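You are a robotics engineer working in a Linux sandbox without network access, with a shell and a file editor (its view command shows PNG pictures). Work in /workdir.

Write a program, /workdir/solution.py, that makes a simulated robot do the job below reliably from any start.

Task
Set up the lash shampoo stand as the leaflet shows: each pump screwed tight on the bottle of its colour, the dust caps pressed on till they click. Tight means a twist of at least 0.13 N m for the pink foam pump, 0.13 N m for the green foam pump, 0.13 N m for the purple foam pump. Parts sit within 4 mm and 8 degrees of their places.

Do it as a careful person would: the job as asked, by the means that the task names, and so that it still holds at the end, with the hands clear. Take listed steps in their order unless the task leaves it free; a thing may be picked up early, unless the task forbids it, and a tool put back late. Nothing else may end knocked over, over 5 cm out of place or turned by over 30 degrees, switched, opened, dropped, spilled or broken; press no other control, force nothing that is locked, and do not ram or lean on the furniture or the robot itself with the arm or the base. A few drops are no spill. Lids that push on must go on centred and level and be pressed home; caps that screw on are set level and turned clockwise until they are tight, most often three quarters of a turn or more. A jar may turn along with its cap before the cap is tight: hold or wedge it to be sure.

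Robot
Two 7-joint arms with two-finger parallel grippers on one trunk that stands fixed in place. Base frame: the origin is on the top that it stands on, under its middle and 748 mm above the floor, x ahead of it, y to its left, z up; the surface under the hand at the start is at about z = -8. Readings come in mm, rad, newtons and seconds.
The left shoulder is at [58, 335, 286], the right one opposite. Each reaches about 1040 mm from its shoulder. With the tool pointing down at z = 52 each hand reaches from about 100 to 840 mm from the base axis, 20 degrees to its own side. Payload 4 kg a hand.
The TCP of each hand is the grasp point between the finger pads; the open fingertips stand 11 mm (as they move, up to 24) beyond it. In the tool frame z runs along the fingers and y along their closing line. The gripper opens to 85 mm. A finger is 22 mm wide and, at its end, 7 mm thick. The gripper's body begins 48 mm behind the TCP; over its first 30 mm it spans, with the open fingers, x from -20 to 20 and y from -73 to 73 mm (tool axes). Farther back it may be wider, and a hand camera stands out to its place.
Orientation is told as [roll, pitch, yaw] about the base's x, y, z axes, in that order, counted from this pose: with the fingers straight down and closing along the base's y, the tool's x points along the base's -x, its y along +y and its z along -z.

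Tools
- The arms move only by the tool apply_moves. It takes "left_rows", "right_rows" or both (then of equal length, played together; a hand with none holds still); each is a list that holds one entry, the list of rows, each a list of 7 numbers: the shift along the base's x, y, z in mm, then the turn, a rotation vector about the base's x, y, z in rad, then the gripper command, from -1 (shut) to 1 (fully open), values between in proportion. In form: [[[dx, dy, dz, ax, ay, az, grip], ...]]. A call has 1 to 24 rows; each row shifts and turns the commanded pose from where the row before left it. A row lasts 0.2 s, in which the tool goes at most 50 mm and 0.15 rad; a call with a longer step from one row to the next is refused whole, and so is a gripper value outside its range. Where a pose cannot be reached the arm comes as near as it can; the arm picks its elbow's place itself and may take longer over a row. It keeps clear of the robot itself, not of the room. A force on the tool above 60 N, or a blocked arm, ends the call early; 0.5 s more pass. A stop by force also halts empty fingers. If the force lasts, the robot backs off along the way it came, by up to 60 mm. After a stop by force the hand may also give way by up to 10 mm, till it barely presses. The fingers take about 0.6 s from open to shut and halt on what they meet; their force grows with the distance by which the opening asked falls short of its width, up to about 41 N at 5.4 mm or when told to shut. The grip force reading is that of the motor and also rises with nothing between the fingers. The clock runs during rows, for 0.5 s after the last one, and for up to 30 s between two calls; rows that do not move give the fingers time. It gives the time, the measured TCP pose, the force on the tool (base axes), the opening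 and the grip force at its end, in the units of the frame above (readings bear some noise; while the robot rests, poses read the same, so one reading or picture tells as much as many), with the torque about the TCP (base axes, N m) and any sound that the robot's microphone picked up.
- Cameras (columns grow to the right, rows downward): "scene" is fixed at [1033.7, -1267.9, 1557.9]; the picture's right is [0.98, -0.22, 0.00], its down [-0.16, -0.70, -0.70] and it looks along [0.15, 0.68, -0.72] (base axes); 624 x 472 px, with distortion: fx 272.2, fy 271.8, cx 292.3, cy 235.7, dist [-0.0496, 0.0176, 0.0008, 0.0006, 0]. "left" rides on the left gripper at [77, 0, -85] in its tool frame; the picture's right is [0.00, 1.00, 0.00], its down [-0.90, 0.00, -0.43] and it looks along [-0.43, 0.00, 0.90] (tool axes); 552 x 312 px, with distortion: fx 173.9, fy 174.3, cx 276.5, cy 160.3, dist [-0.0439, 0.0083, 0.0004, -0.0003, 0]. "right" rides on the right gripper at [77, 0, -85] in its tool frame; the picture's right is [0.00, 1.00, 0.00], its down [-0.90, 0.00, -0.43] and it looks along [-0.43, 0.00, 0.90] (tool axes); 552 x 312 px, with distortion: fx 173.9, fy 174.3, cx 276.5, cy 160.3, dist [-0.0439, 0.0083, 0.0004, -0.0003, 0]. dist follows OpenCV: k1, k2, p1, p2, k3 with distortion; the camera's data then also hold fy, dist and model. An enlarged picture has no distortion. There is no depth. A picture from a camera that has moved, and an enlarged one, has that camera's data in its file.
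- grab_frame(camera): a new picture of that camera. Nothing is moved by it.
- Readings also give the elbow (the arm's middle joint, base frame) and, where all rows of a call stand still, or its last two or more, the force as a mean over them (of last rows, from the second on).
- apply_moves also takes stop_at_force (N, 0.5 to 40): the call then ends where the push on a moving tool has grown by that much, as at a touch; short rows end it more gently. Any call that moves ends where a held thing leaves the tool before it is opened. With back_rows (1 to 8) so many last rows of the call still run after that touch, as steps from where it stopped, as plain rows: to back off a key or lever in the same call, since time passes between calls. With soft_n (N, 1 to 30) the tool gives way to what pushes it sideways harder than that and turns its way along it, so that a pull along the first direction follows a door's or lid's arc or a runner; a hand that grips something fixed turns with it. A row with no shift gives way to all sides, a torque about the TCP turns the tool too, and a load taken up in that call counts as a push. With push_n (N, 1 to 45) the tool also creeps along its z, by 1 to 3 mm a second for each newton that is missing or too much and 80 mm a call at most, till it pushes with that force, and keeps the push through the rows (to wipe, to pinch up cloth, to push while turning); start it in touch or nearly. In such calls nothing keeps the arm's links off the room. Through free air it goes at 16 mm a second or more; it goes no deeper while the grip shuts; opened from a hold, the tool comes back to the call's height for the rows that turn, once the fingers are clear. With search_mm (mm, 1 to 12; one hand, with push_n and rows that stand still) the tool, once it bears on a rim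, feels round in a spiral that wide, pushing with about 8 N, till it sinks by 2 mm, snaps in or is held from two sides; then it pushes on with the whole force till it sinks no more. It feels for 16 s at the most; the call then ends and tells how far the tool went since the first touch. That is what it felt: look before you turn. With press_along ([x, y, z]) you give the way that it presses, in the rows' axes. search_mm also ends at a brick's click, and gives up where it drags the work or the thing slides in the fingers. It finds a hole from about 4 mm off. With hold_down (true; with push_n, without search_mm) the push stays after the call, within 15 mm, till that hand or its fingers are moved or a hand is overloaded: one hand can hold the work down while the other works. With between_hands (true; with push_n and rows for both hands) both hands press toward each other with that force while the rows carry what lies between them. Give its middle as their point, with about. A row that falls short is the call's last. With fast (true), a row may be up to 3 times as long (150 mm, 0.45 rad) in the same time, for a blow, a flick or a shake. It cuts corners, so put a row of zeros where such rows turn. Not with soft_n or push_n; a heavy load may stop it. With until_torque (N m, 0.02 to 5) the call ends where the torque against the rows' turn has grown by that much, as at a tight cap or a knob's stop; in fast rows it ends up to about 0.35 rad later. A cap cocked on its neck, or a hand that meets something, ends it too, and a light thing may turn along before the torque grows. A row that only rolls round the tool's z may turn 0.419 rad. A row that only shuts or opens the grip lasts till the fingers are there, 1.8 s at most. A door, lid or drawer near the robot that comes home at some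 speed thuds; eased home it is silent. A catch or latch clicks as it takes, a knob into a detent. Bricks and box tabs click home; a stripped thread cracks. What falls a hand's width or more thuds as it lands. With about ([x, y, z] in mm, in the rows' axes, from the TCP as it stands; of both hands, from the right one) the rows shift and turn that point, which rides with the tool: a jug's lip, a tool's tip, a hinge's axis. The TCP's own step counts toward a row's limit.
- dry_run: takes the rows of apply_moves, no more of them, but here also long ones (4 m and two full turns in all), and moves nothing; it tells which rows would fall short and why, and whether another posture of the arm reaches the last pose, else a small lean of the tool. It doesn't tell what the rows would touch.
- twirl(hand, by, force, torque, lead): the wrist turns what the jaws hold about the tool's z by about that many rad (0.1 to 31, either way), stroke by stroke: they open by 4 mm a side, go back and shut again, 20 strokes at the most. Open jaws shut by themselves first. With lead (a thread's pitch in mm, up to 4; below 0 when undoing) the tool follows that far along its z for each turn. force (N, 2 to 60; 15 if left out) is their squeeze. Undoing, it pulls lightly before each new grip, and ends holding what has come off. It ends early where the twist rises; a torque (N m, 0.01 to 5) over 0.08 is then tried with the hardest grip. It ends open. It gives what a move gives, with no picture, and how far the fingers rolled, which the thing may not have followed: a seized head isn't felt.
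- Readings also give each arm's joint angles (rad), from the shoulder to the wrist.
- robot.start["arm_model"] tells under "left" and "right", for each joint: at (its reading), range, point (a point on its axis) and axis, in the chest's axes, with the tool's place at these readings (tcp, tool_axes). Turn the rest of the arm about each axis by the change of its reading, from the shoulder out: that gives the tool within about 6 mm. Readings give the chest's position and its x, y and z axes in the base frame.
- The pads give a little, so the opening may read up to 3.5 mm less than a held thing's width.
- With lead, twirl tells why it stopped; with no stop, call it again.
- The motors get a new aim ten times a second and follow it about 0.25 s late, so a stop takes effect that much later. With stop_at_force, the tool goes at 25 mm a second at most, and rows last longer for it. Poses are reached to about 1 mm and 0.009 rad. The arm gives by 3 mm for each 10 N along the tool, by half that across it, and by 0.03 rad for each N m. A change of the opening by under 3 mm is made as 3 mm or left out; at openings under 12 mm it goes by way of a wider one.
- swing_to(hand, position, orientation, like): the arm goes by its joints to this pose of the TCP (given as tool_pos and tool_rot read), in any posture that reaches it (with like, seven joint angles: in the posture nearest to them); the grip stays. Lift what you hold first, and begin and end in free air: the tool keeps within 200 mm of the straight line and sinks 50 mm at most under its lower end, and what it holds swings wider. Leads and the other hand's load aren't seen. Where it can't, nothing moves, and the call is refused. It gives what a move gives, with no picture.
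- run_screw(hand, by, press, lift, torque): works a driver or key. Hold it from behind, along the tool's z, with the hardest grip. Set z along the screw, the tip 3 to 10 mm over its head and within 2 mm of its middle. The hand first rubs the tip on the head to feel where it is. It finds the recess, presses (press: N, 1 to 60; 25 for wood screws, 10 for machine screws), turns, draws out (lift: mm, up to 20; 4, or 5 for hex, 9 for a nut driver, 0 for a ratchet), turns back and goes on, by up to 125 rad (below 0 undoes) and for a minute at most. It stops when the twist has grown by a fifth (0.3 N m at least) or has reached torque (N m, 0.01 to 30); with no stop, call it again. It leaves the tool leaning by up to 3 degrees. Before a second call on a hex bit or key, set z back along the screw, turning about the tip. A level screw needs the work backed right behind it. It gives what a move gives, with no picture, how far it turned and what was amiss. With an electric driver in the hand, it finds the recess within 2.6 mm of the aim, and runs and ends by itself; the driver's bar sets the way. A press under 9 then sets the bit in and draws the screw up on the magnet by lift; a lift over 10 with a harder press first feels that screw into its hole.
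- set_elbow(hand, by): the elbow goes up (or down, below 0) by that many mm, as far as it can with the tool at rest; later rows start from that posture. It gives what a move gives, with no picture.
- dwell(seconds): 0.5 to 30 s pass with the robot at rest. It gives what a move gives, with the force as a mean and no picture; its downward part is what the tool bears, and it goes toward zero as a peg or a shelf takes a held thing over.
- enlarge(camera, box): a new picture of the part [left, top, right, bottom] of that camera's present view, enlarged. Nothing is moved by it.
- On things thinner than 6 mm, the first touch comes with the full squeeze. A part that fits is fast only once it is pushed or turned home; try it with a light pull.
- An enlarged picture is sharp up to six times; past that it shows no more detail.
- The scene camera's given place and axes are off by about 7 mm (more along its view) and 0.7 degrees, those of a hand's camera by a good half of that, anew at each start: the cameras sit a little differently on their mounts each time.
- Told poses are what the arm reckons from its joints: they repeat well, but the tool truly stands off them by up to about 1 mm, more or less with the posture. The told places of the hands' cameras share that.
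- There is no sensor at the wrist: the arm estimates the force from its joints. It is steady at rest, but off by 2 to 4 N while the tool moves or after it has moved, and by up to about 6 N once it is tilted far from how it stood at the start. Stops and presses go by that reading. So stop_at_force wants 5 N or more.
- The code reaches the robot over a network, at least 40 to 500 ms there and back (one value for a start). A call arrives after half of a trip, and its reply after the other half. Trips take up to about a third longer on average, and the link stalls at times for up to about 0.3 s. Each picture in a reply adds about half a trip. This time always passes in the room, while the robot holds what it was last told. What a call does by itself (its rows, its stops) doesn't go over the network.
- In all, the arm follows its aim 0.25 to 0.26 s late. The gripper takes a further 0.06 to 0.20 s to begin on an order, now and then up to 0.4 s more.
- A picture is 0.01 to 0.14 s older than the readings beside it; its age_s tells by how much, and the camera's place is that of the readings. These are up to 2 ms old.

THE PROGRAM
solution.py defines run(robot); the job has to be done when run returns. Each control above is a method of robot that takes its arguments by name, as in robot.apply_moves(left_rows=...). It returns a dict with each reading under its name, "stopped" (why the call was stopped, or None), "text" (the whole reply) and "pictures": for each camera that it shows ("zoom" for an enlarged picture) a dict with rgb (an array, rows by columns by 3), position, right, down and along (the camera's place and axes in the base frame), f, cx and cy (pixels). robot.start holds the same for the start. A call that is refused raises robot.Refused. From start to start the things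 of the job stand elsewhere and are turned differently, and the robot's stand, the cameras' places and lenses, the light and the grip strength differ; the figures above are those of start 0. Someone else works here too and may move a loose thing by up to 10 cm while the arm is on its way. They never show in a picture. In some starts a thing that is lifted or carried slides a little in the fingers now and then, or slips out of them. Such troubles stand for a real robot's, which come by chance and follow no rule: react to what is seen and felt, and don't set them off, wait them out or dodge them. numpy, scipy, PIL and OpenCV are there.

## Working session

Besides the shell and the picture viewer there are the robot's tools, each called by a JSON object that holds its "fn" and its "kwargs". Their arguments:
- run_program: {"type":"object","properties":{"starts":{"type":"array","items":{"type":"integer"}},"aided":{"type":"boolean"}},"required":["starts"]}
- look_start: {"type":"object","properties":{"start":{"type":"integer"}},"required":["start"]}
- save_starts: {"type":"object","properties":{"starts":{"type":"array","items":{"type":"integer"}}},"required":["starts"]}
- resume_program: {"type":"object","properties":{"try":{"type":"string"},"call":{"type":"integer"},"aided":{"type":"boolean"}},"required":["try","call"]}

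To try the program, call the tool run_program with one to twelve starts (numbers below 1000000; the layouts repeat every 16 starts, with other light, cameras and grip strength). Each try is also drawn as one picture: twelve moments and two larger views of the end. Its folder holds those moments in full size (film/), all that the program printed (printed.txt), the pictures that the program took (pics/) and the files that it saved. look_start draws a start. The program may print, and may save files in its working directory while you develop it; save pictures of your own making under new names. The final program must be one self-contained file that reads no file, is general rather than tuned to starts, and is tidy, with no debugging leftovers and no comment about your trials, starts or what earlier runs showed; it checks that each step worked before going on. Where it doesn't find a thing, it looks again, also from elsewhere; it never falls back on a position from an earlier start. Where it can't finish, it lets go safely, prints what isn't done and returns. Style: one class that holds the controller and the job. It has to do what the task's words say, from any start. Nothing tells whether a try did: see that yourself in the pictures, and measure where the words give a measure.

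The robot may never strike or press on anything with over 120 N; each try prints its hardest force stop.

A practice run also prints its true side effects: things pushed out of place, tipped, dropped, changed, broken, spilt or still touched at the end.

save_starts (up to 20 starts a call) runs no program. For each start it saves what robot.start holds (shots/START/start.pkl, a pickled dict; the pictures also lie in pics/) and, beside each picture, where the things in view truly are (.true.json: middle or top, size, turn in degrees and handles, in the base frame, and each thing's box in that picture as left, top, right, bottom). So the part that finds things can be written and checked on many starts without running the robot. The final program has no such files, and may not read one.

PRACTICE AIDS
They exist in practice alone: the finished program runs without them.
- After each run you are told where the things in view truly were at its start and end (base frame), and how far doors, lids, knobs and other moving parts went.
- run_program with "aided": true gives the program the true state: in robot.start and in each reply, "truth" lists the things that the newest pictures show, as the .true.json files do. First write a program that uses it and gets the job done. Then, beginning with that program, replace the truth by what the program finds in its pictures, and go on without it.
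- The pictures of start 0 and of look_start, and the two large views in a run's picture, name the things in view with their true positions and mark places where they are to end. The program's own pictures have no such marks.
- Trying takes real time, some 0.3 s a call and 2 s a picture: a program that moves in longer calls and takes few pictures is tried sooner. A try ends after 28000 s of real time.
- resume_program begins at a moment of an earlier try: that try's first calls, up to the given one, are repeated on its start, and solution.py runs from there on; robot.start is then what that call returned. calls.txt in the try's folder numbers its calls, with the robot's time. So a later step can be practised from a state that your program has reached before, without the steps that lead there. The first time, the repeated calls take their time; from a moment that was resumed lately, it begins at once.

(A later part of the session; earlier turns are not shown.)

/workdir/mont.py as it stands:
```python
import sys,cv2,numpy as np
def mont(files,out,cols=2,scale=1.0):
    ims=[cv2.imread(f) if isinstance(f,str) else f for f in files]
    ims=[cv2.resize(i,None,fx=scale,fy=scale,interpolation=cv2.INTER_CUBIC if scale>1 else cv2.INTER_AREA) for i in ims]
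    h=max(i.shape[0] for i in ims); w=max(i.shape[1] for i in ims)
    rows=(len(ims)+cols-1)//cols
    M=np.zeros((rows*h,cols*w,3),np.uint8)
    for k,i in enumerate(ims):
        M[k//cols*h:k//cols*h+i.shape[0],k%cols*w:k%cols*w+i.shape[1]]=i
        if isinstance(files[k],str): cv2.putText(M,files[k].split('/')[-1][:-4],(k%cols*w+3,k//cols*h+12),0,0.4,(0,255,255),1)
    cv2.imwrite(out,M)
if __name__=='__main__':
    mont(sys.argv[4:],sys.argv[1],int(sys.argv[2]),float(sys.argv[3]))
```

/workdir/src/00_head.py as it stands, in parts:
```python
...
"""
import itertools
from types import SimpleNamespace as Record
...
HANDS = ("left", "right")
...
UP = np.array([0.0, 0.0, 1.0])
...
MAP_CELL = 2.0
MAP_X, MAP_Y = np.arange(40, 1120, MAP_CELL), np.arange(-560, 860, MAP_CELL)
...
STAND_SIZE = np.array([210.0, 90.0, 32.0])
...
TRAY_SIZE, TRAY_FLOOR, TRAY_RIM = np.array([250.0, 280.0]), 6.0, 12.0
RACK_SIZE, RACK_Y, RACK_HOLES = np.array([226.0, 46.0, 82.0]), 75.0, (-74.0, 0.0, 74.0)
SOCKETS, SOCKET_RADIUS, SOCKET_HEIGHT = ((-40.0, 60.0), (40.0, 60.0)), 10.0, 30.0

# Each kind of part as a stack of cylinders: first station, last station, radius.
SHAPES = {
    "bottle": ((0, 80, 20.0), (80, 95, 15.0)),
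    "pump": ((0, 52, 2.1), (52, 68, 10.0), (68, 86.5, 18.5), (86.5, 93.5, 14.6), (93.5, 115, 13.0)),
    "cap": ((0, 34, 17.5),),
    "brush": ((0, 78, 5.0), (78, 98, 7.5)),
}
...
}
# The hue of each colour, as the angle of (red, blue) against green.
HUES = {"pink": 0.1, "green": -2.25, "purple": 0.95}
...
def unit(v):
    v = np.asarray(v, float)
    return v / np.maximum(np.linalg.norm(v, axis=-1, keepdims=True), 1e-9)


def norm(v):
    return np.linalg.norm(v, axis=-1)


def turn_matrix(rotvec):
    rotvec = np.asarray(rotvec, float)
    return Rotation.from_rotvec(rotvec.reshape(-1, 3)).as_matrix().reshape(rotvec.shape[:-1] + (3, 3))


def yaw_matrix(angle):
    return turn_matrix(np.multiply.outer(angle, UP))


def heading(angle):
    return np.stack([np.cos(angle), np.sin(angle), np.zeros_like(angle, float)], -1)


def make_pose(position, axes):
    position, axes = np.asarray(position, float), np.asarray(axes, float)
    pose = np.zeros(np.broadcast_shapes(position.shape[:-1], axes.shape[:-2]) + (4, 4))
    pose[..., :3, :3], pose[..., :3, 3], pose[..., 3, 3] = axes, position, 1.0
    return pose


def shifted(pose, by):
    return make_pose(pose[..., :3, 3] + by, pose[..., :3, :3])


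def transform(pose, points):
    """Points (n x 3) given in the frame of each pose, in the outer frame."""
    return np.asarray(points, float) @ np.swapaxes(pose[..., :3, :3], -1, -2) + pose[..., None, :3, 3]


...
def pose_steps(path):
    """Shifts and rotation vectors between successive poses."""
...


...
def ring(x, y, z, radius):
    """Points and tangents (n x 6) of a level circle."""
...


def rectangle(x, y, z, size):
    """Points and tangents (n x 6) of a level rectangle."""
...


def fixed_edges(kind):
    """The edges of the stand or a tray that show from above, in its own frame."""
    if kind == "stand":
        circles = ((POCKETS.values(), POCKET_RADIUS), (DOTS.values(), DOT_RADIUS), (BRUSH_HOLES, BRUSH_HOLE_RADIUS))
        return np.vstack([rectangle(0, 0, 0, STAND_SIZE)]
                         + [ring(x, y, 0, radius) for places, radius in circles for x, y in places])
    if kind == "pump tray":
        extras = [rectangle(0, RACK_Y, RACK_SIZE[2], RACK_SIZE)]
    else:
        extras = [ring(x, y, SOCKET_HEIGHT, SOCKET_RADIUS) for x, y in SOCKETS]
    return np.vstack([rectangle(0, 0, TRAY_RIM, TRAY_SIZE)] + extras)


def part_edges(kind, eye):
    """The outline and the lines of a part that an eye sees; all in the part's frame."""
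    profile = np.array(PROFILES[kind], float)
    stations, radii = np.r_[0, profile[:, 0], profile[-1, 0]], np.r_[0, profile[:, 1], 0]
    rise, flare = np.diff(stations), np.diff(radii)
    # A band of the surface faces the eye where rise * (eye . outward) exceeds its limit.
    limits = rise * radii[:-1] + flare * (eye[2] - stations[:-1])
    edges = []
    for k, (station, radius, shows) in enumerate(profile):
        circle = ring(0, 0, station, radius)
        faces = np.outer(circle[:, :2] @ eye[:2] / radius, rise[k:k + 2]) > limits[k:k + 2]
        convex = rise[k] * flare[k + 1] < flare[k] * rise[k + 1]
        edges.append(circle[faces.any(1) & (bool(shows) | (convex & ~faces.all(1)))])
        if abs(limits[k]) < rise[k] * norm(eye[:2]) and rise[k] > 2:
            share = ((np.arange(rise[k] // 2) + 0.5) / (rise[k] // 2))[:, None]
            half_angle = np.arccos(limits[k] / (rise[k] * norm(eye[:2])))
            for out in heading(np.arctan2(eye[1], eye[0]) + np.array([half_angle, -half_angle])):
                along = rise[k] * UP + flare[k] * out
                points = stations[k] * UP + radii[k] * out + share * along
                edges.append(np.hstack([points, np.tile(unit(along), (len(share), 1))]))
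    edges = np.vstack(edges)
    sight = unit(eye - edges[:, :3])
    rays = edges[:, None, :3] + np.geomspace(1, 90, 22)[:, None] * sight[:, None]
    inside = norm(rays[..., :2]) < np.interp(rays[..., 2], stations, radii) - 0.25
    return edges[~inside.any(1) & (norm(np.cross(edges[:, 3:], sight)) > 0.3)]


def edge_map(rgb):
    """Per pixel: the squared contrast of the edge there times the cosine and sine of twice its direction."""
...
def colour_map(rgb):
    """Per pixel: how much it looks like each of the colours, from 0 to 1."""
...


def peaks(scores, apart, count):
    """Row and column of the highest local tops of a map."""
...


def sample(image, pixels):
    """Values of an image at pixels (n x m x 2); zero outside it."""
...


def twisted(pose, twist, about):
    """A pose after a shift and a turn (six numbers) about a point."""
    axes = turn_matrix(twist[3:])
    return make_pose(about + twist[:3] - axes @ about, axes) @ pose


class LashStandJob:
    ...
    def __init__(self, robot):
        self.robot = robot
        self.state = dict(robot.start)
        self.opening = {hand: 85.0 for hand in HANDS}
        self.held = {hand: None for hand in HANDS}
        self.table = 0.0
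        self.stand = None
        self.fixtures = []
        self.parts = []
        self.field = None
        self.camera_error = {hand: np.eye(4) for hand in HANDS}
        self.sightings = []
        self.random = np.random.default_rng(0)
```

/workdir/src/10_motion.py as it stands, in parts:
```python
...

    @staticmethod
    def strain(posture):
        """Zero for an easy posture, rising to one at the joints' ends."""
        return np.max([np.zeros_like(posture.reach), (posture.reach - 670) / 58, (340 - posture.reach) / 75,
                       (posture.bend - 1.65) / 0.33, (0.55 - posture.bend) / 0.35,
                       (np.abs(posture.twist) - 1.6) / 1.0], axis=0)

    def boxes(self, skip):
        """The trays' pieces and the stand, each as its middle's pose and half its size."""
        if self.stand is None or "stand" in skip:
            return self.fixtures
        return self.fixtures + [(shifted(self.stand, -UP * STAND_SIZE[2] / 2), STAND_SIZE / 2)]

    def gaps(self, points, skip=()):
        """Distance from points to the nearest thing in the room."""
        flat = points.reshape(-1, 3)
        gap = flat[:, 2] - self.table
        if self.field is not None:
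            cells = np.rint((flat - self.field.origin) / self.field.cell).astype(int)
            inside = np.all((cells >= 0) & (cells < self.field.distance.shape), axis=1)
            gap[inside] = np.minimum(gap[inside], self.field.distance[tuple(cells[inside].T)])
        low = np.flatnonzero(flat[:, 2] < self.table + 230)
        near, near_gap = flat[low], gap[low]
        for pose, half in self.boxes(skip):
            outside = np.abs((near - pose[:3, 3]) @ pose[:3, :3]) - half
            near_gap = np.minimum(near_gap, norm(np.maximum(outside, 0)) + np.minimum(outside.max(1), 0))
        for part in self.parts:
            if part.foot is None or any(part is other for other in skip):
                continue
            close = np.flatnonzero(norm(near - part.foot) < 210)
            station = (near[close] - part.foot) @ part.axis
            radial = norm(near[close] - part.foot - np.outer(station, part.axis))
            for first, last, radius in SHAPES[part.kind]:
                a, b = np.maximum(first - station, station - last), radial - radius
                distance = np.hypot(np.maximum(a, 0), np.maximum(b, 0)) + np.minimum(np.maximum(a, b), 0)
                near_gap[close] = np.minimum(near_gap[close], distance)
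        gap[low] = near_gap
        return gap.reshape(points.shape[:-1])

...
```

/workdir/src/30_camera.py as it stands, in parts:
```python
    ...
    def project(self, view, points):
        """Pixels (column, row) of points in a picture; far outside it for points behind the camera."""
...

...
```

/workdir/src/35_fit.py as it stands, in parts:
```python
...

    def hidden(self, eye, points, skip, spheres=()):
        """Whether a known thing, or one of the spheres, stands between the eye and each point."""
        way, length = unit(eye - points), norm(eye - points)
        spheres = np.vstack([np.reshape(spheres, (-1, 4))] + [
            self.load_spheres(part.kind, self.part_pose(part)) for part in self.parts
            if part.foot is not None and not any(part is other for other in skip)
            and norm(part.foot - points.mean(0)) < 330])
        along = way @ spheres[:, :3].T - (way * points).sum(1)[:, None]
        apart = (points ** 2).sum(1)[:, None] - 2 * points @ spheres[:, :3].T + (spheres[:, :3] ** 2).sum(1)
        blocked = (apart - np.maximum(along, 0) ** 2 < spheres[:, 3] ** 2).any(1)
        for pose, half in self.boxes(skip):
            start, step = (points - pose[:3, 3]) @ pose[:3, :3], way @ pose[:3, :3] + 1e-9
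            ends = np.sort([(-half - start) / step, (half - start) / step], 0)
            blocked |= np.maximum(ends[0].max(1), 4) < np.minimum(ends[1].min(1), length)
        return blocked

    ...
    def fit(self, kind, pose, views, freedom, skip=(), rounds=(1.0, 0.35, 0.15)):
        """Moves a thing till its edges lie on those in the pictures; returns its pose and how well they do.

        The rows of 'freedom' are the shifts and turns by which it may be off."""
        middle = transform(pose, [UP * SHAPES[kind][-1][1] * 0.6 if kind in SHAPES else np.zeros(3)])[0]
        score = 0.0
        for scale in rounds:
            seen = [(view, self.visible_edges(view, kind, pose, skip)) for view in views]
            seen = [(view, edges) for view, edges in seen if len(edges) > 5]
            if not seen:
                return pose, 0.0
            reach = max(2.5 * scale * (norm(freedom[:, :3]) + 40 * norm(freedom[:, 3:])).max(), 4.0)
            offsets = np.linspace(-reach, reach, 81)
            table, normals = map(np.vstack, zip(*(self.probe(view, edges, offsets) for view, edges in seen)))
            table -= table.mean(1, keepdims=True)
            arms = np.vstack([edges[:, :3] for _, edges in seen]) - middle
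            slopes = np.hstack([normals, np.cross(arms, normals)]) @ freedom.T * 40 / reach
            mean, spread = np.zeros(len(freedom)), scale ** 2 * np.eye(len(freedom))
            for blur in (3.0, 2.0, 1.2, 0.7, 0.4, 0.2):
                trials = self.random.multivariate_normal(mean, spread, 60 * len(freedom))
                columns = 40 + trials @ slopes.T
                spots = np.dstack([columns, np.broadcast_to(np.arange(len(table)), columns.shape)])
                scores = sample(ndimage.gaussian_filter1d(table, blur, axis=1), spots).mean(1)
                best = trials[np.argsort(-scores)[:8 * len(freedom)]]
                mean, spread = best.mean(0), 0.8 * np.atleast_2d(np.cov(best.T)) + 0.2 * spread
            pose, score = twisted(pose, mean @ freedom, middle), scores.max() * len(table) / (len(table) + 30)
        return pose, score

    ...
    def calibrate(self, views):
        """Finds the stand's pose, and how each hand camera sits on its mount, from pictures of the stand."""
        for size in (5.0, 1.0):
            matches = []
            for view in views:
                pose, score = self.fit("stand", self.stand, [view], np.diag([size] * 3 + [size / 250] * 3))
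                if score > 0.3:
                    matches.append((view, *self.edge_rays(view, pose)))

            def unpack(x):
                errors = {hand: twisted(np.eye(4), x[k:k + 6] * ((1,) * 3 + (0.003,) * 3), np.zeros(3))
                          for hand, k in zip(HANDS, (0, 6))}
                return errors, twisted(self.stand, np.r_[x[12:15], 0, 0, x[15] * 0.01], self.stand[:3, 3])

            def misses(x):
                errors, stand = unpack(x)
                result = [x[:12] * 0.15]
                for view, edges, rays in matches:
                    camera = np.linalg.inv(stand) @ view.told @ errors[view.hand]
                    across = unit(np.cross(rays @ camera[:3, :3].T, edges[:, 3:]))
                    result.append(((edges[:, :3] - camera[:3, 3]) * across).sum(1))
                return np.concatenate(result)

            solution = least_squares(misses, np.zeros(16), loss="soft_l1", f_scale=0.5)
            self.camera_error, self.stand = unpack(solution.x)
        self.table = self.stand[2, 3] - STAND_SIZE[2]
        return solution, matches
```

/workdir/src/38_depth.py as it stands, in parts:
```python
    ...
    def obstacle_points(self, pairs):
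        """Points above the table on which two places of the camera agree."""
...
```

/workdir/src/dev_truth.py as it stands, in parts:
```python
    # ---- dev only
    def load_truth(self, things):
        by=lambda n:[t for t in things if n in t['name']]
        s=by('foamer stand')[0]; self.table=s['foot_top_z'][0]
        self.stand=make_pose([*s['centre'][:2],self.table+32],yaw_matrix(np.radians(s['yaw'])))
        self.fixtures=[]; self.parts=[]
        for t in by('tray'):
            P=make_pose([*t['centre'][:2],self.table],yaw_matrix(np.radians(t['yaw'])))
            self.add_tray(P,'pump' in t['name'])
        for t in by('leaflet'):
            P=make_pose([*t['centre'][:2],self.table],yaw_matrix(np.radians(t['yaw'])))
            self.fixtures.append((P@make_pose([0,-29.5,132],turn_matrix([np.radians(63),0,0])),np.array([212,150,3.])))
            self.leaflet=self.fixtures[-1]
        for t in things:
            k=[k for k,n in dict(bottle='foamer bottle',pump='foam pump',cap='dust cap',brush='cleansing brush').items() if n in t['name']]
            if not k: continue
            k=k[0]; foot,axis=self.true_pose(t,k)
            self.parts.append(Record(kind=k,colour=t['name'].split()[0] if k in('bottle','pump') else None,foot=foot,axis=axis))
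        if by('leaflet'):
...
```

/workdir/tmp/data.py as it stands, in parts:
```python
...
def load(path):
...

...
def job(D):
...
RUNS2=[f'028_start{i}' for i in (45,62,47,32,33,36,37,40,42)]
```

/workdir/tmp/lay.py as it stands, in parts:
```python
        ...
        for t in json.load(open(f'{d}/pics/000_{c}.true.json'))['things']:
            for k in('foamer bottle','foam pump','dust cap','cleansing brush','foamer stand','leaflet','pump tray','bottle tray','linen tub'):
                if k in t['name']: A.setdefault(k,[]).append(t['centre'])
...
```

View /workdir/tmp/m.png

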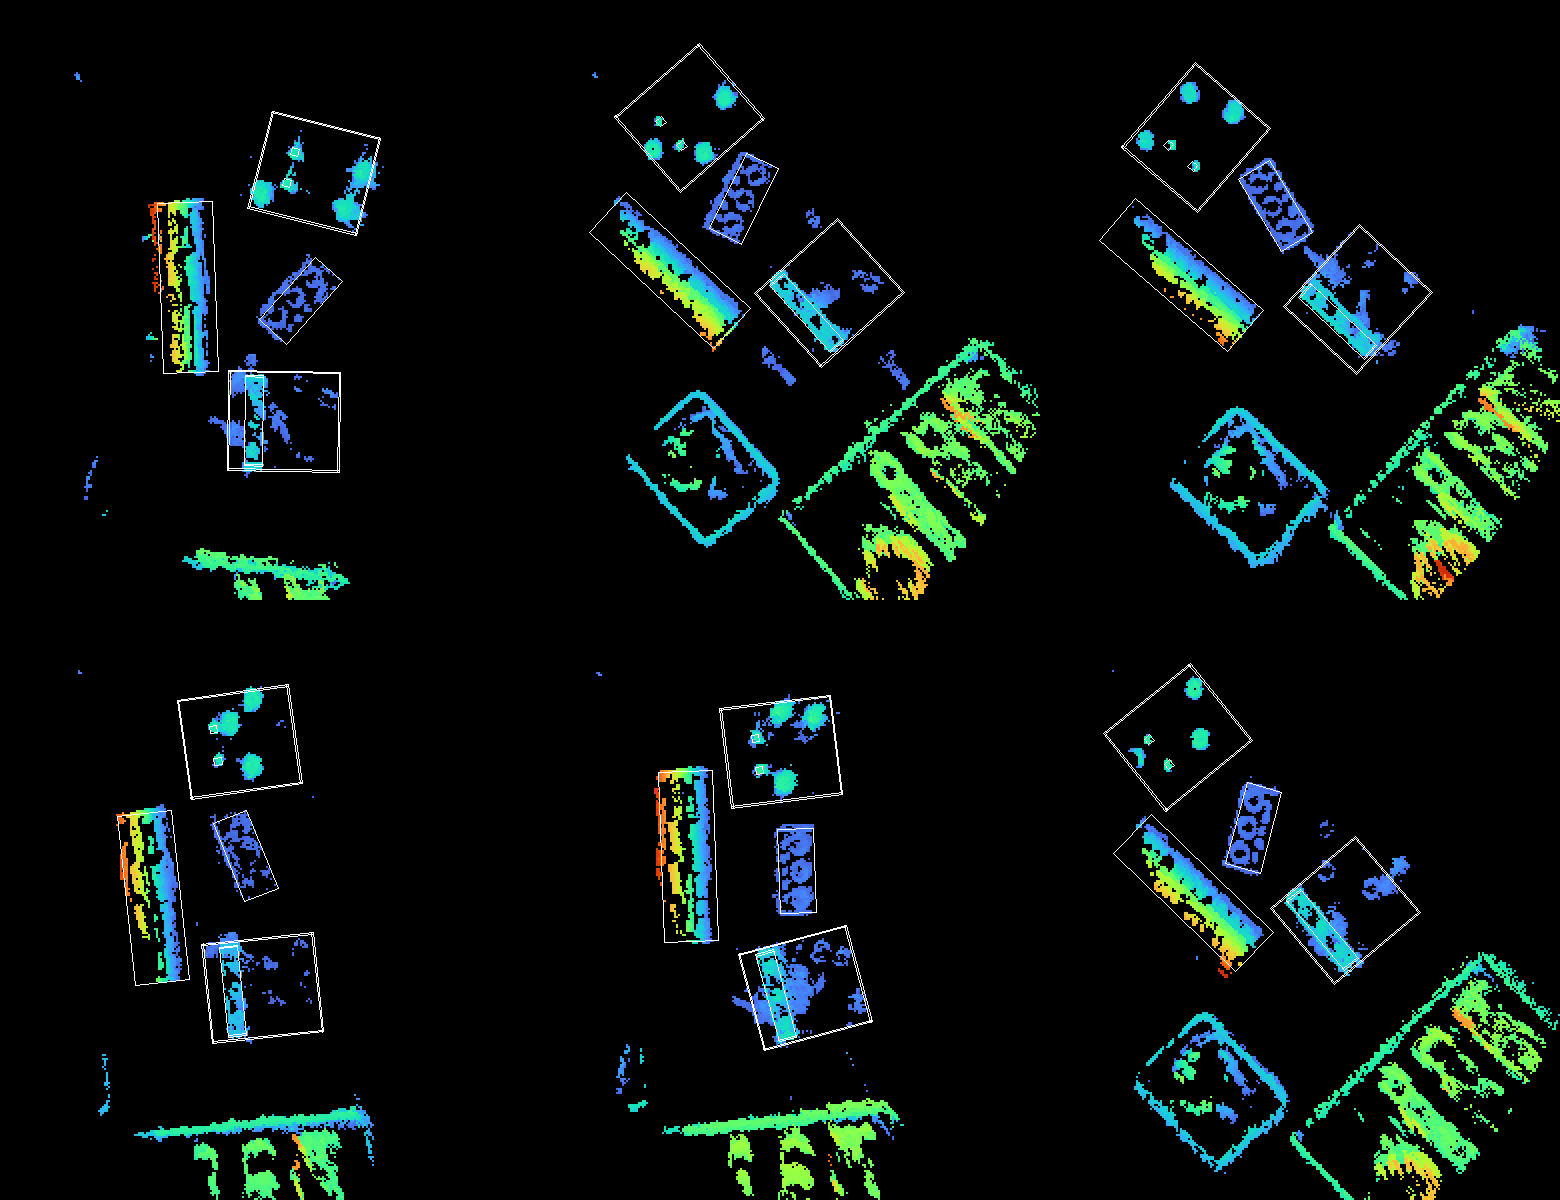

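```bash
cd /workdir && python3 - <<'E'
s=open('src/00_head.py').read()
s=s.replace('''
# Each kind of part as a stack''','''
# The leaflet's board, in a frame under the middle of its lower edge.
LEAFLET_SIZE, LEAFLET_SLOPE = np.array([420.0, 297.0, 8.0]), np.radians(63)

# Each kind of part as a stack''')
s=s.replace("RACK_SIZE, RACK_Y, RACK_HOLES = np.array([226.0, 46.0, 82.0]), 75.0, (-74.0, 0.0, 74.0)","RACK_SIZE, RACK_Y = np.array([226.0, 46.0, 82.0]), 75.0")
s=s.replace('''def fixed_edges(kind):
    """The edges of the stand or a tray that show from above, in its own frame."""
''','''def leaflet_board():
    axes = turn_matrix([LEAFLET_SLOPE, 0, 0])
    return make_pose(axes[:, 1] * LEAFLET_SIZE[1] / 2, axes)


@functools.cache
def fixed_boxes(kind):
    """The boxes that make up the stand, a tray or the leaflet: the pose of each one's middle and half its size."""
    def box(x, y, top, size):
        return make_pose([x, y, top - size[2] / 2], np.eye(3)), np.array(size) / 2

    if kind == "stand":
        return [box(0, 0, 0, STAND_SIZE)]
    if kind == "leaflet":
        return [(leaflet_board(), LEAFLET_SIZE / 2), box(0, 160, 220, (LEAFLET_SIZE[0], 70, 220))]
    boxes = [box(0, 0, TRAY_FLOOR, (*TRAY_SIZE, TRAY_FLOOR))]
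    for side in (-1, 1):
        boxes += [box(side * (TRAY_SIZE[0] / 2 - 2), 0, TRAY_RIM, (4, TRAY_SIZE[1], TRAY_RIM)),
                  box(0, side * (TRAY_SIZE[1] / 2 - 2), TRAY_RIM, (TRAY_SIZE[0], 4, TRAY_RIM))]
    if kind == "bottle tray":
        return boxes + [box(x, y, SOCKET_HEIGHT, (18, 18, SOCKET_HEIGHT)) for x, y in SOCKETS]
    boxes += [box(side * (RACK_SIZE[0] / 2 - 2), RACK_Y, RACK_SIZE[2], (4, *RACK_SIZE[1:])) for side in (-1, 1)]
    return boxes + [box(0, RACK_Y, RACK_SIZE[2], (*RACK_SIZE[:2], 4))]


@functools.cache
def fixed_edges(kind):
    """The edges of the stand, a tray or the leaflet that show from above, in its own frame."""
    if kind == "leaflet":
        edges = rectangle(0, 0, 0, LEAFLET_SIZE)
        return np.hstack([transform(leaflet_board(), edges[:, :3]), edges[:, 3:] @ leaflet_board()[:3, :3].T])
''')
s=s.replace("import itertools","import functools\nimport itertools")
s=s.replace('''        self.stand = None
        self.fixtures = []
''','''        self.fixed = {}
''').replace("        self.sightings = []\n","")
s=s.replace('''# The hue of each colour''','''# How each kind may rest: the station by which it is spotted, its height over the table, the axis's upward part.
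RESTS = {
    "bottle": ((86, 90, 1.0), (19, 23, 0.0)),
    "pump": ((77, 23, 0.0), (77, 23, -0.3), (77, 91, 1.0), (77, 41, -1.0)),
    "cap": ((33, 36, 1.0), (17, 20, 0.0)),
    "brush": ((88, 94, 1.0), (50, 8, 0.0)),
}
# The hue of each colour''')
open('src/00_head.py','w').write(s)

s=open('src/10_motion.py').read()
a=s.index('    def boxes('); b=s.index('    def gaps(')
s=s[:a]+'''    def boxes(self, skip):
        return [(pose @ middle, half) for kind, pose in self.fixed.items() if kind not in skip
                for middle, half in fixed_boxes(kind)]

'''+s[b:]
s=s.replace("flat[:, 2] < self.table + 230","flat[:, 2] < self.table + 380")
open('src/10_motion.py','w').write(s)

s=open('src/35_fit.py').read()
s=s.replace("self.camera_error, self.stand = unpack","self.camera_error, self.fixed[\"stand\"] = unpack").replace("self.table = self.stand[2, 3]","self.table = self.fixed[\"stand\"][2, 3]")
s=s.replace("            matches = []\n","            matches, guess = [], self.fixed[\"stand\"]\n").replace("self.stand","guess")
open('src/35_fit.py','w').write(s)

open('src/dev_truth.py','w').write('''    # ---- dev only
    def true_pose(self,t,k):
        y=np.radians(t['yaw']-90); ti=np.radians(t['tilt'])
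        axis=np.array([np.cos(y)*np.sin(ti),np.sin(y)*np.sin(ti),np.cos(ti)])
        return np.array(t['centre'])-axis*SHAPES[k][-1][1]/2,axis
    def true_world(self,things):
        F={}; P=[]; table=[t for t in things if 'foamer stand' in t['name']][0]['foot_top_z'][0]
        for t in things:
            if 'size' not in t: continue
            pose=make_pose([*t['centre'][:2],table],yaw_matrix(np.radians(t['yaw'])))
            if 'leaflet' in t['name']: F['leaflet']=pose@make_pose([0,-96.5,0],np.eye(3))
            elif 'foamer stand' in t['name']: F['stand']=shifted(pose,UP*32)
            elif t['name'].endswith('tray'): F[t['name']]=pose
            k=[k for k,n in dict(bottle='foamer bottle',pump='foam pump',cap='dust cap',brush='cleansing brush').items() if n in t['name']]
            if k:
                foot,axis=self.true_pose(t,k[0]); P.append(Record(kind=k[0],colour=t['name'].split()[0] if k[0] in('bottle','pump') else None,foot=foot,axis=axis,centre=np.array(t['centre'])))
        return table,F,P
''')
E
cat > src/40_find.py <<'E'
    # ------------------------------------------------------------------ finding things

    def overhead(self, views, z, colours=False):
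        """A map of the edges, or the colours, that the pictures agree on in the level plane at z."""
        grid = np.dstack([*np.meshgrid(MAP_X, MAP_Y), np.full((len(MAP_Y), len(MAP_X)), z)])
        total, weights = np.zeros(grid.shape[:2] + (3 if colours else 2,), np.float32), np.zeros(grid.shape[:2], np.float32)
        for view in views:
            rows, columns = np.nonzero(sample(view.clear, self.project(view, grid[::8, ::8])))
            if len(rows) == 0:
                continue
            window = tuple(slice(max(8 * k.min() - 8, 0), 8 * k.max() + 8) for k in (rows, columns))
            pixels = self.project(view, grid[window])
            weight = sample(view.clear, pixels) * unit(view.told[:3, 3] - grid[window])[..., 2] ** 3
            if colours:
                layers = sample(colour_map(view.rgb), pixels)
            else:
                layers = edge_map(sample(view.rgb, pixels))
                layers /= cv2.dilate(norm(layers), np.ones((5, 5)))[..., None] + (3 * view.noise) ** 2
                layers -= cv2.GaussianBlur(layers, (0, 0), 4)
            total[window] += weight[..., None] * layers
            weights[window] += weight
        return total / (weights[..., None] + 0.6)

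    def sweep(self, views, edges, yaws, count, blur=0.5):
        """The level poses on the table at which the pictures show a set of edges best."""
        reach = int(norm(edges[:, :2]).max() / MAP_CELL) + 2
        scores = np.zeros((len(yaws), len(MAP_Y), len(MAP_X)), np.float32)
        for height in np.unique(edges[:, 2]):
            layers = cv2.split(cv2.GaussianBlur(self.overhead(views, self.table + height), (0, 0), blur))
            level = edges[edges[:, 2] == height]
            for score, yaw in zip(scores, yaws):
                cells = np.rint(level[:, :3] @ yaw_matrix(yaw).T / MAP_CELL).astype(int) + reach
                angle = 2 * (np.arctan2(level[:, 4], level[:, 3]) + yaw)
                for layer, weights in zip(layers, (np.cos(angle), np.sin(angle))):
                    kernel = np.zeros((2 * reach + 1,) * 2, np.float32)
                    np.add.at(kernel, (cells[:, 1], cells[:, 0]), weights / len(edges))
                    score += cv2.filter2D(layer, -1, kernel, borderType=cv2.BORDER_CONSTANT)
        return [make_pose([MAP_X[column], MAP_Y[row], self.table], yaw_matrix(yaws[scores[:, row, column].argmax()]))
                for row, column in peaks(scores.max(0), 20, count)]

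    def best_views(self, views, point, count):
        """The pictures that show a point largest."""
        seen = [view for view in views if sample(view.clear, self.project(view, point[None, None]))[0, 0] > 0.5]
        return sorted(seen, key=lambda view: norm(view.told[:3, 3] - point) / view.f)[:count]

    def best_fit(self, kind, guesses, views, freedom, skip=()):
        """The best fit, as pose and score, that any of several guesses leads to."""
        def fitted(guess, rounds):
            middle = self.middle(kind, guess)
            return self.fit(kind, guess, self.best_views(views, middle, 7 if kind in SHAPES else 12), freedom, skip, rounds)

        rough = sorted((fitted(guess, (1.0,)) for guess in guesses), key=lambda result: -result[1])
        return max((fitted(pose, (0.5, 0.2)) for pose, _ in rough[:3]), key=lambda result: result[1], default=(None, 0.0))

    def find_stand(self, views):
        guesses = self.sweep(views, fixed_edges("stand") + np.r_[UP, 0, 0, 0] * STAND_SIZE[2],
                             np.radians(np.arange(0, 360, 5)), 2, 1.5)
        return self.best_fit("stand", [shifted(guess, UP * STAND_SIZE[2]) for guess in guesses], views, level_freedom(4, 4, 0.04))

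    def find_trays(self, views):
        places = self.sweep(views, rectangle(0, 0, TRAY_RIM, TRAY_SIZE), np.radians(np.arange(0, 180, 3)), 2, 1.2)
        fits = {(kind, k): self.best_fit(kind, [place @ make_pose(np.zeros(3), yaw_matrix(turn)) for turn in (0, np.pi)],
                                         views, level_freedom(2.5, 0.3, 0.02))
                for kind in ("pump tray", "bottle tray") for k, place in enumerate(places)}
        print({k:round(float(v[1]),2) for k,v in fits.items()})
        first = max((0, 1), key=lambda k: fits["pump tray", k][1] + fits["bottle tray", 1 - k][1])
        self.fixed["pump tray"], self.fixed["bottle tray"] = fits["pump tray", first][0], fits["bottle tray", 1 - first][0]

    def find_leaflet(self, points, views):
        """Finds the leaflet as the sloping plane that holds most points at most heights."""
        points = np.unique(np.rint((points - UP * self.table) / 6), axis=0) * 6
        layers = (points[:, 2] // 24).astype(int)

        def support(yaw):
            offsets = points @ heading(yaw + np.pi / 2) - points[:, 2] / np.tan(LEAFLET_SLOPE)
            counts = np.histogram2d(offsets, layers, (np.arange(-1300, 1301, 4), np.arange(15)))[0]
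            totals = np.sqrt(ndimage.uniform_filter1d(counts, 4, axis=0).clip(0)).sum(1)
            return totals.max(), yaw, totals.argmax() * 4 - 1300, offsets

        score, yaw, offset, offsets = max(map(support, np.radians(np.arange(0, 360, 1.5))), key=lambda found: found[0])
        along = points[np.abs(offsets - offset) < 10] @ heading(yaw)
        along = along[np.abs(along - np.median(along)) < 280]
        guess = make_pose(heading(yaw) * np.percentile(along, (1, 99)).mean() + heading(yaw + np.pi / 2) * offset
                          + UP * self.table, yaw_matrix(yaw))
        self.fixed["leaflet"], s = self.fit("leaflet", guess, views, level_freedom(10, 0.5, 0.03))
        print('leaflet',round(score),round(float(s),2))

E
python3 - <<'E'
s=open('/workdir/src/35_fit.py').read()
s=s.replace('''        middle = transform(pose, [UP * SHAPES[kind][-1][1] * 0.6 if kind in SHAPES else np.zeros(3)])[0]
        score = 0.0
''','''        middle, score = self.middle(kind, pose), 0.0
''')
s=s.replace('''    def hidden(self''','''    @staticmethod
    def middle(kind, pose):
        return pose[:3, 3] + pose[:3, 2] * (0.6 * SHAPES[kind][-1][1] if kind in SHAPES else 0)

    def hidden(self''')
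s=s.replace("40 * norm(freedom[:, 3:])","(40 if kind in SHAPES else 100) * norm(freedom[:, 3:])")
open('/workdir/src/35_fit.py','w').write(s)
s=open('/workdir/src/00_head.py').read()
s=s.replace('''def twisted(''','''def level_freedom(shift, rise, turn=0.0, tilt=0.0):
    """The shifts and turns, one to a row, by which a thing on the table may be off."""
    sizes = np.array([shift, shift, rise, tilt, tilt, turn], float)
    return np.diag(sizes)[sizes > 0]


def twisted(''')
open('/workdir/src/00_head.py','w').write(s)
E
cat > tmp/t_find.py <<'E'
exec(open('/workdir/tmp/data.py').read())
C={}
def err(j,F): return {k:pose_steps(np.array([F[k],p]))[0][[0,1,2,5]]*(1,1,1,57.3) for k,p in j.fixed.items()}
for r in RUNS2:
    D=load(r); j=job(D); tb,F,P=j.true_world(D['truth']); j.table=-5; W=D['wide']; t=time.time()
    j.fixed['stand'],s=j.find_stand(D['close']); print(r,'stand',round(float(s),2),err(j,F)['stand'])
    V=j.best_views(D['close'],j.fixed['stand'][:3,3],16); sol,m=j.calibrate(V); print('  ',len(V),[sum(v.hand==h for v,_,_ in m) for h in HANDS],sol.x[:12].round(1))
    j.find_leaflet(j.obstacle_points(list(zip(W[::2],W[1::2]))),W)
    j.find_trays(D['close']); print('  ',err(j,F),'%.0fs'%(time.time()-t))
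    C[r]=(j.camera_error,dict(j.fixed),j.table)
    sol,m=j.calibrate(D['stand']+V); print('  ',len(m),sol.x[:12].round(1),err(j,F)['stand'])
pickle.dump(C,open('/workdir/tmp/cal2.pkl','wb'))
E
python3 tmp/t_find.py | sed 's/array//g'
```

```text
028_start45 stand 0.36 [-2.19  0.12 -1.13  0.15]
   9 [4, 5] [ 1.1  2.1 -1.9  1.4 -0.1 -0.5 -0.3  0.9 -0.2 -1.  -0.9  0.8]
leaflet 71 0.18
{('pump tray', 0): 0.13, ('pump tray', 1): 0.18, ('bottle tray', 0): 0.14, ('bottle tray', 1): 0.17}
   {'stand': ([-0.05, -1.24, -0.97,  0.05]), 'leaflet': ([-1.72, -0.16, -1.4 , -0.29]), 'pump tray': ([ -0.7 ,  -0.57,  -2.22, 179.62]), 'bottle tray': ([-5.17, -1.25,  0.43, -0.62])} 9s
   19 [ 2.3  2.8 -3.6  1.6  0.3 -0.6  0.6  0.9 -1.9 -1.3 -0.8  0.5] [-0.39  0.06  0.36  0.13]
028_start62 stand 0.18 [ 1.84 -0.44  1.8   0.15]
   11 [3, 7] [ 4.2  0.1 -9.5 -0.3  0.5  1.2  0.6 -2.8  4.1  0.2 -0.6  3.1]
leaflet 65 0.12
{('pump tray', 0): 0.14, ('pump tray', 1): 0.21, ('bottle tray', 0): 0.14, ('bottle tray', 1): 0.2}
   {'stand': ([ 0.97, -0.48, -0.51, -0.11]), 'leaflet': ([-1.63,  0.14,  0.64, -0.09]), 'pump tray': ([   0.48,   -0.66,   -1.61, -179.8 ]), 'bottle tray': ([-0.7 ,  3.23,  0.76, -0.35])} 9s
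   20 [  3.6   0.6 -10.9  -0.2   1.    1.4   1.6  -2.6   2.9   0.2  -1.1   3. ] [ 0.69 -0.21  0.53 -0.15]
028_start47 stand 0.2 [-5.91  0.9   9.52 -0.35]
   9 [5, 4] [ 1.1  3.2 12.3  1.6 -2.8  0.3 -2.9 -0.8  5.2 -2.2  0.4  2.8]
leaflet 60 0.12
{('pump tray', 0): 0.18, ('pump tray', 1): 0.16, ('bottle tray', 0): 0.18, ('bottle tray', 1): 0.17}
   {'stand': ([ 2.05, -0.83, -2.3 , -0.54]), 'leaflet': ([ 1.09, -1.41, -4.14, -0.22]), 'pump tray': ([  72.03, -623.19,   -3.76, -167.36]), 'bottle tray': ([-78.11, 619.02,  -3.63, 166.84])} 9s
   19 [-0.1  0.5  9.3 -0.1 -1.4  0.  -1.1  0.   1.7 -1.8 -0.3  2.4] [ 0.36 -0.19 -0.05 -0.5 ]
028_start32 stand 0.24 [-8.02  0.22  0.96 -0.5 ]
   11 [3, 8] [ 2.4 -3.4 -1.4 -0.1 -0.7  0.4  3.   4.   0.8 -2.  -1.5 -1.4]
leaflet 71 0.17
{('pump tray', 0): 0.18, ('pump tray', 1): 0.14, ('bottle tray', 0): 0.18, ('bottle tray', 1): 0.12}
   {'stand': ([-1.21,  0.94, -2.07, -0.21]), 'leaflet': ([-2.69,  2.48, -1.32,  0.22]), 'pump tray': ([-352.93, -437.26,   -2.7 ,    1.08]), 'bottle tray': ([347.92, 437.35,  -3.72, 179.34])} 10s
   21 [ 0.5 -1.8 -3.5 -0.2  0.2  0.9  2.1  4.3 -0.4 -2.7 -1.3 -1.1] [-0.51  0.33 -0.22 -0.22]
028_start33 stand 0.18 [ 10.53   0.8  -12.13   0.22]
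   9 [0, 6] [  0.    0.    0.    0.    0.    0.    0.6  -7.6 -10.4  -0.2   1.2   0.5]
leaflet 55 0.06
{('pump tray', 0): 0.16, ('pump tray', 1): 0.1, ('bottle tray', 0): 0.15, ('bottle tray', 1): 0.1}
   {'stand': ([-1.31,  2.42, -1.65,  0.39]), 'leaflet': ([-0.91, -3.06, -1.86,  0.11]), 'pump tray': ([-407.56, -402.56,   -2.97,  177.63]), 'bottle tray': ([ 23.25, -28.37,  -3.06,  -0.06])} 9s
   19 [  2.1   0.8   0.3   2.1   3.6   0.6  -1.6  -5.5 -11.6  -0.6   1.    0.9] [ 0.66  0.17 -0.11  0.24]
028_start36 stand 0.29 [ 0.21 -3.98 -5.81  0.11]
   8 [3, 5] [ 2.   1.5 -3.6 -1.6 -0.   2.5  3.2 -6.2  0.3 -2.4  1.5  1.8]
leaflet 65 0.2
{('pump tray', 0): 0.2, ('pump tray', 1): 0.17, ('bottle tray', 0): 0.25, ('bottle tray', 1): 0.19}
   {'stand': ([-0.57, -1.21, -2.54, -0.12]), 'leaflet': ([-1.17, -0.9 , -1.55,  0.34]), 'pump tray': ([-2.19, -4.4 , -1.37,  0.2 ]), 'bottle tray': ([ -1.56,  -1.9 ,  -3.86, 179.56])} 9s
   14 [ 1.4  2.7 -5.7 -1.7  0.8  2.3  2.9 -4.1 -0.4 -2.   2.1  1.7] [ 0.07 -0.78 -0.46 -0.04]
028_start37 stand 0.23 [ 5.33 -3.03 -2.53  0.16]
   9 [4, 5] [-3.6 -1.1  9.1 -1.  -0.  -1.2  1.9 -1.   0.3  2.5  0.3  0.4]
leaflet 62 0.12
{('pump tray', 0): 0.17, ('pump tray', 1): 0.18, ('bottle tray', 0): 0.15, ('bottle tray', 1): 0.15}
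   {'stand': ([ 1.79, -1.23, -2.28,  0.1 ]), 'leaflet': ([-0.05, -0.  , -3.42,  0.24]), 'pump tray': ([ -58.7 , -592.58,   -3.87, -171.89]), 'bottle tray': ([ 60.49, 589.81,  -3.73,  -7.68])} 9s
   18 [-3.5 -3.2  7.1 -2.4  0.6 -1.6  1.9 -0.2 -0.7  3.3  0.7  0.2] [ 0.72 -0.46 -0.88  0.16]
028_start40 stand 0.28 [-5.16 -0.64  7.98 -0.29]
   9 [3, 6] [-7.6  5.2  1.  -1.2  2.5  0.8 -0.2 -0.3  8.5 -0.9 -0.1  1.2]
leaflet 70 0.15
{('pump tray', 0): 0.24, ('pump tray', 1): 0.17, ('bottle tray', 0): 0.21, ('bottle tray', 1): 0.16}
   {'stand': ([ 0.15, -0.62, -0.72, -0.38]), 'leaflet': ([-3.01,  0.76, -1.26, -0.3 ]), 'pump tray': ([-419.23, -434.02,   -2.93,    1.62]), 'bottle tray': ([418.22, 432.95,  -2.03, 179.51])} 9s
   19 [-4.8  3.5  0.6 -2.   1.8 -0.   1.2  0.6  8.1 -0.2 -0.1  0.7] [-0.32  0.79 -0.42 -0.34]
028_start42 stand 0.22 [ 4.51 -3.79 -5.08 -0.75]
   9 [3, 6] [-2.4  0.3  7.5  3.2  0.7  2.8 -0.5 -0.2 -0.8  2.   2.2 -1.7]
leaflet 79 0.1
{('pump tray', 0): 0.19, ('pump tray', 1): 0.24, ('bottle tray', 0): 0.19, ('bottle tray', 1): 0.23}
   {'stand': ([ 0.58, -1.52, -3.6 , -0.44]), 'leaflet': ([-11.83,  -9.78,  -2.85,   0.18]), 'pump tray': ([  0.72,  -1.39,  -5.25, 179.63]), 'bottle tray': ([   0.23,   -1.7 ,   -5.29, -179.58])} 9s
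   19 [-1.1 -2.   3.7  1.5  0.7  1.7 -0.6  1.1 -3.1  2.7  2.8 -1.6] [-0.2  -0.76 -0.43 -0.42]
```

```bash
cd /workdir && python3 - <<'E'
s=open('src/00_head.py').read()
a=s.index('    boxes = [box(0, 0, TRAY_FLOOR'); b=s.index('@functools.cache\ndef fixed_edges')
s=s[:a]+'''    if kind == "sockets":
        return [box(x, y, SOCKET_HEIGHT, (18, 18, SOCKET_HEIGHT)) for x, y in SOCKETS]
    if kind == "rack":
        legs = [box(side * (RACK_SIZE[0] / 2 - 2), RACK_Y, RACK_SIZE[2], (4, *RACK_SIZE[1:])) for side in (-1, 1)]
        return legs + [box(0, RACK_Y, RACK_SIZE[2], (*RACK_SIZE[:2], 4))]
    boxes = [box(0, 0, TRAY_FLOOR, (*TRAY_SIZE, TRAY_FLOOR))]
    for side in (-1, 1):
        boxes += [box(side * (TRAY_SIZE[0] / 2 - 2), 0, TRAY_RIM, (4, TRAY_SIZE[1], TRAY_RIM)),
                  box(0, side * (TRAY_SIZE[1] / 2 - 2), TRAY_RIM, (TRAY_SIZE[0], 4, TRAY_RIM))]
    return boxes


'''+s[b:]
a=s.index('    if kind == "pump tray":\n        extras'); b=s.index('def part_edges')
s=s[:a]+'''    if kind == "sockets":
        return np.vstack([ring(x, y, SOCKET_HEIGHT, radius) for x, y in SOCKETS for radius in SOCKET_RADII])
    if kind == "rack":
        return np.vstack([rectangle(0, RACK_Y, RACK_SIZE[2], RACK_SIZE)]
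                         + [ring(x, RACK_Y, RACK_SIZE[2], RACK_HOLE_RADIUS) for x in RACK_HOLES])
    return np.vstack([rectangle(0, 0, TRAY_RIM, TRAY_SIZE), rectangle(0, 0, TRAY_RIM, TRAY_SIZE - 8),
                      rectangle(0, 0, 0, TRAY_SIZE)])


'''+s[b:]
s=s.replace("RACK_SIZE, RACK_Y = np.array([226.0, 46.0, 82.0]), 75.0","RACK_SIZE, RACK_Y, RACK_HOLES, RACK_HOLE_RADIUS = np.array([226.0, 46.0, 82.0]), 75.0, (-74.0, 0.0, 74.0), 12.0")
s=s.replace("SOCKETS, SOCKET_RADIUS, SOCKET_HEIGHT = ((-40.0, 60.0), (40.0, 60.0)), 10.0, 30.0","SOCKETS, SOCKET_RADII, SOCKET_HEIGHT = ((-40.0, 60.0), (40.0, 60.0)), (6.2, 10.0), 30.0")
open('src/00_head.py','w').write(s)
s=open('src/dev_truth.py').read()
s=s.replace("F[t['name']]=pose","F[t['name']]=F['rack' if 'pump' in t['name'] else 'sockets']=pose")
open('src/dev_truth.py','w').write(s)
E
cat > tmp/t_x.py <<'E'
exec(open('/workdir/tmp/data.py').read())
ims=[]
for r in ['027_start18','027_start21','027_start25']:
    D=load(r); j=job(D); tb,F,P=j.true_world(D['truth']); j.fixed=dict(F); j.calibrate(D['stand'])
    V=[v for p in D['parts'] for v in p[3]]+D['close']
    for k,zs in(('rack',(82,12)),):
        for z in zs:
            g=np.dstack([*np.meshgrid(np.arange(-140,140,.5),np.arange(-155,155,.5)),np.full((620,560),z)]); g=transform(F[k],g.reshape(-1,3)).reshape(620,560,3)
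            T=0;Wt=1e-6
            for v in V:
                px=j.project(v,g); w=sample(v.clear,px)*(v.f/norm(v.told[:3,3]-g))**2; q=norm(sample(v.edges,px))**.5; T=T+w*q/(q+10*v.noise); Wt=Wt+w
            im=cv2.cvtColor(np.uint8(np.clip(T/Wt*400,0,255)),cv2.COLOR_GRAY2BGR)
            e=fixed_edges('rack' if z==82 else 'tray')
            for p in e[e[:,2]==z]: cv2.circle(im,(int((p[0]+140)*2),int((p[1]+155)*2)),1,(0,0,255),-1)
            ims.append(im)
mont(ims[::2]+ims[1::2],'/workdir/tmp/m.png',3,.9)
E
python3 tmp/t_x.py
```

```text
(no output)
```

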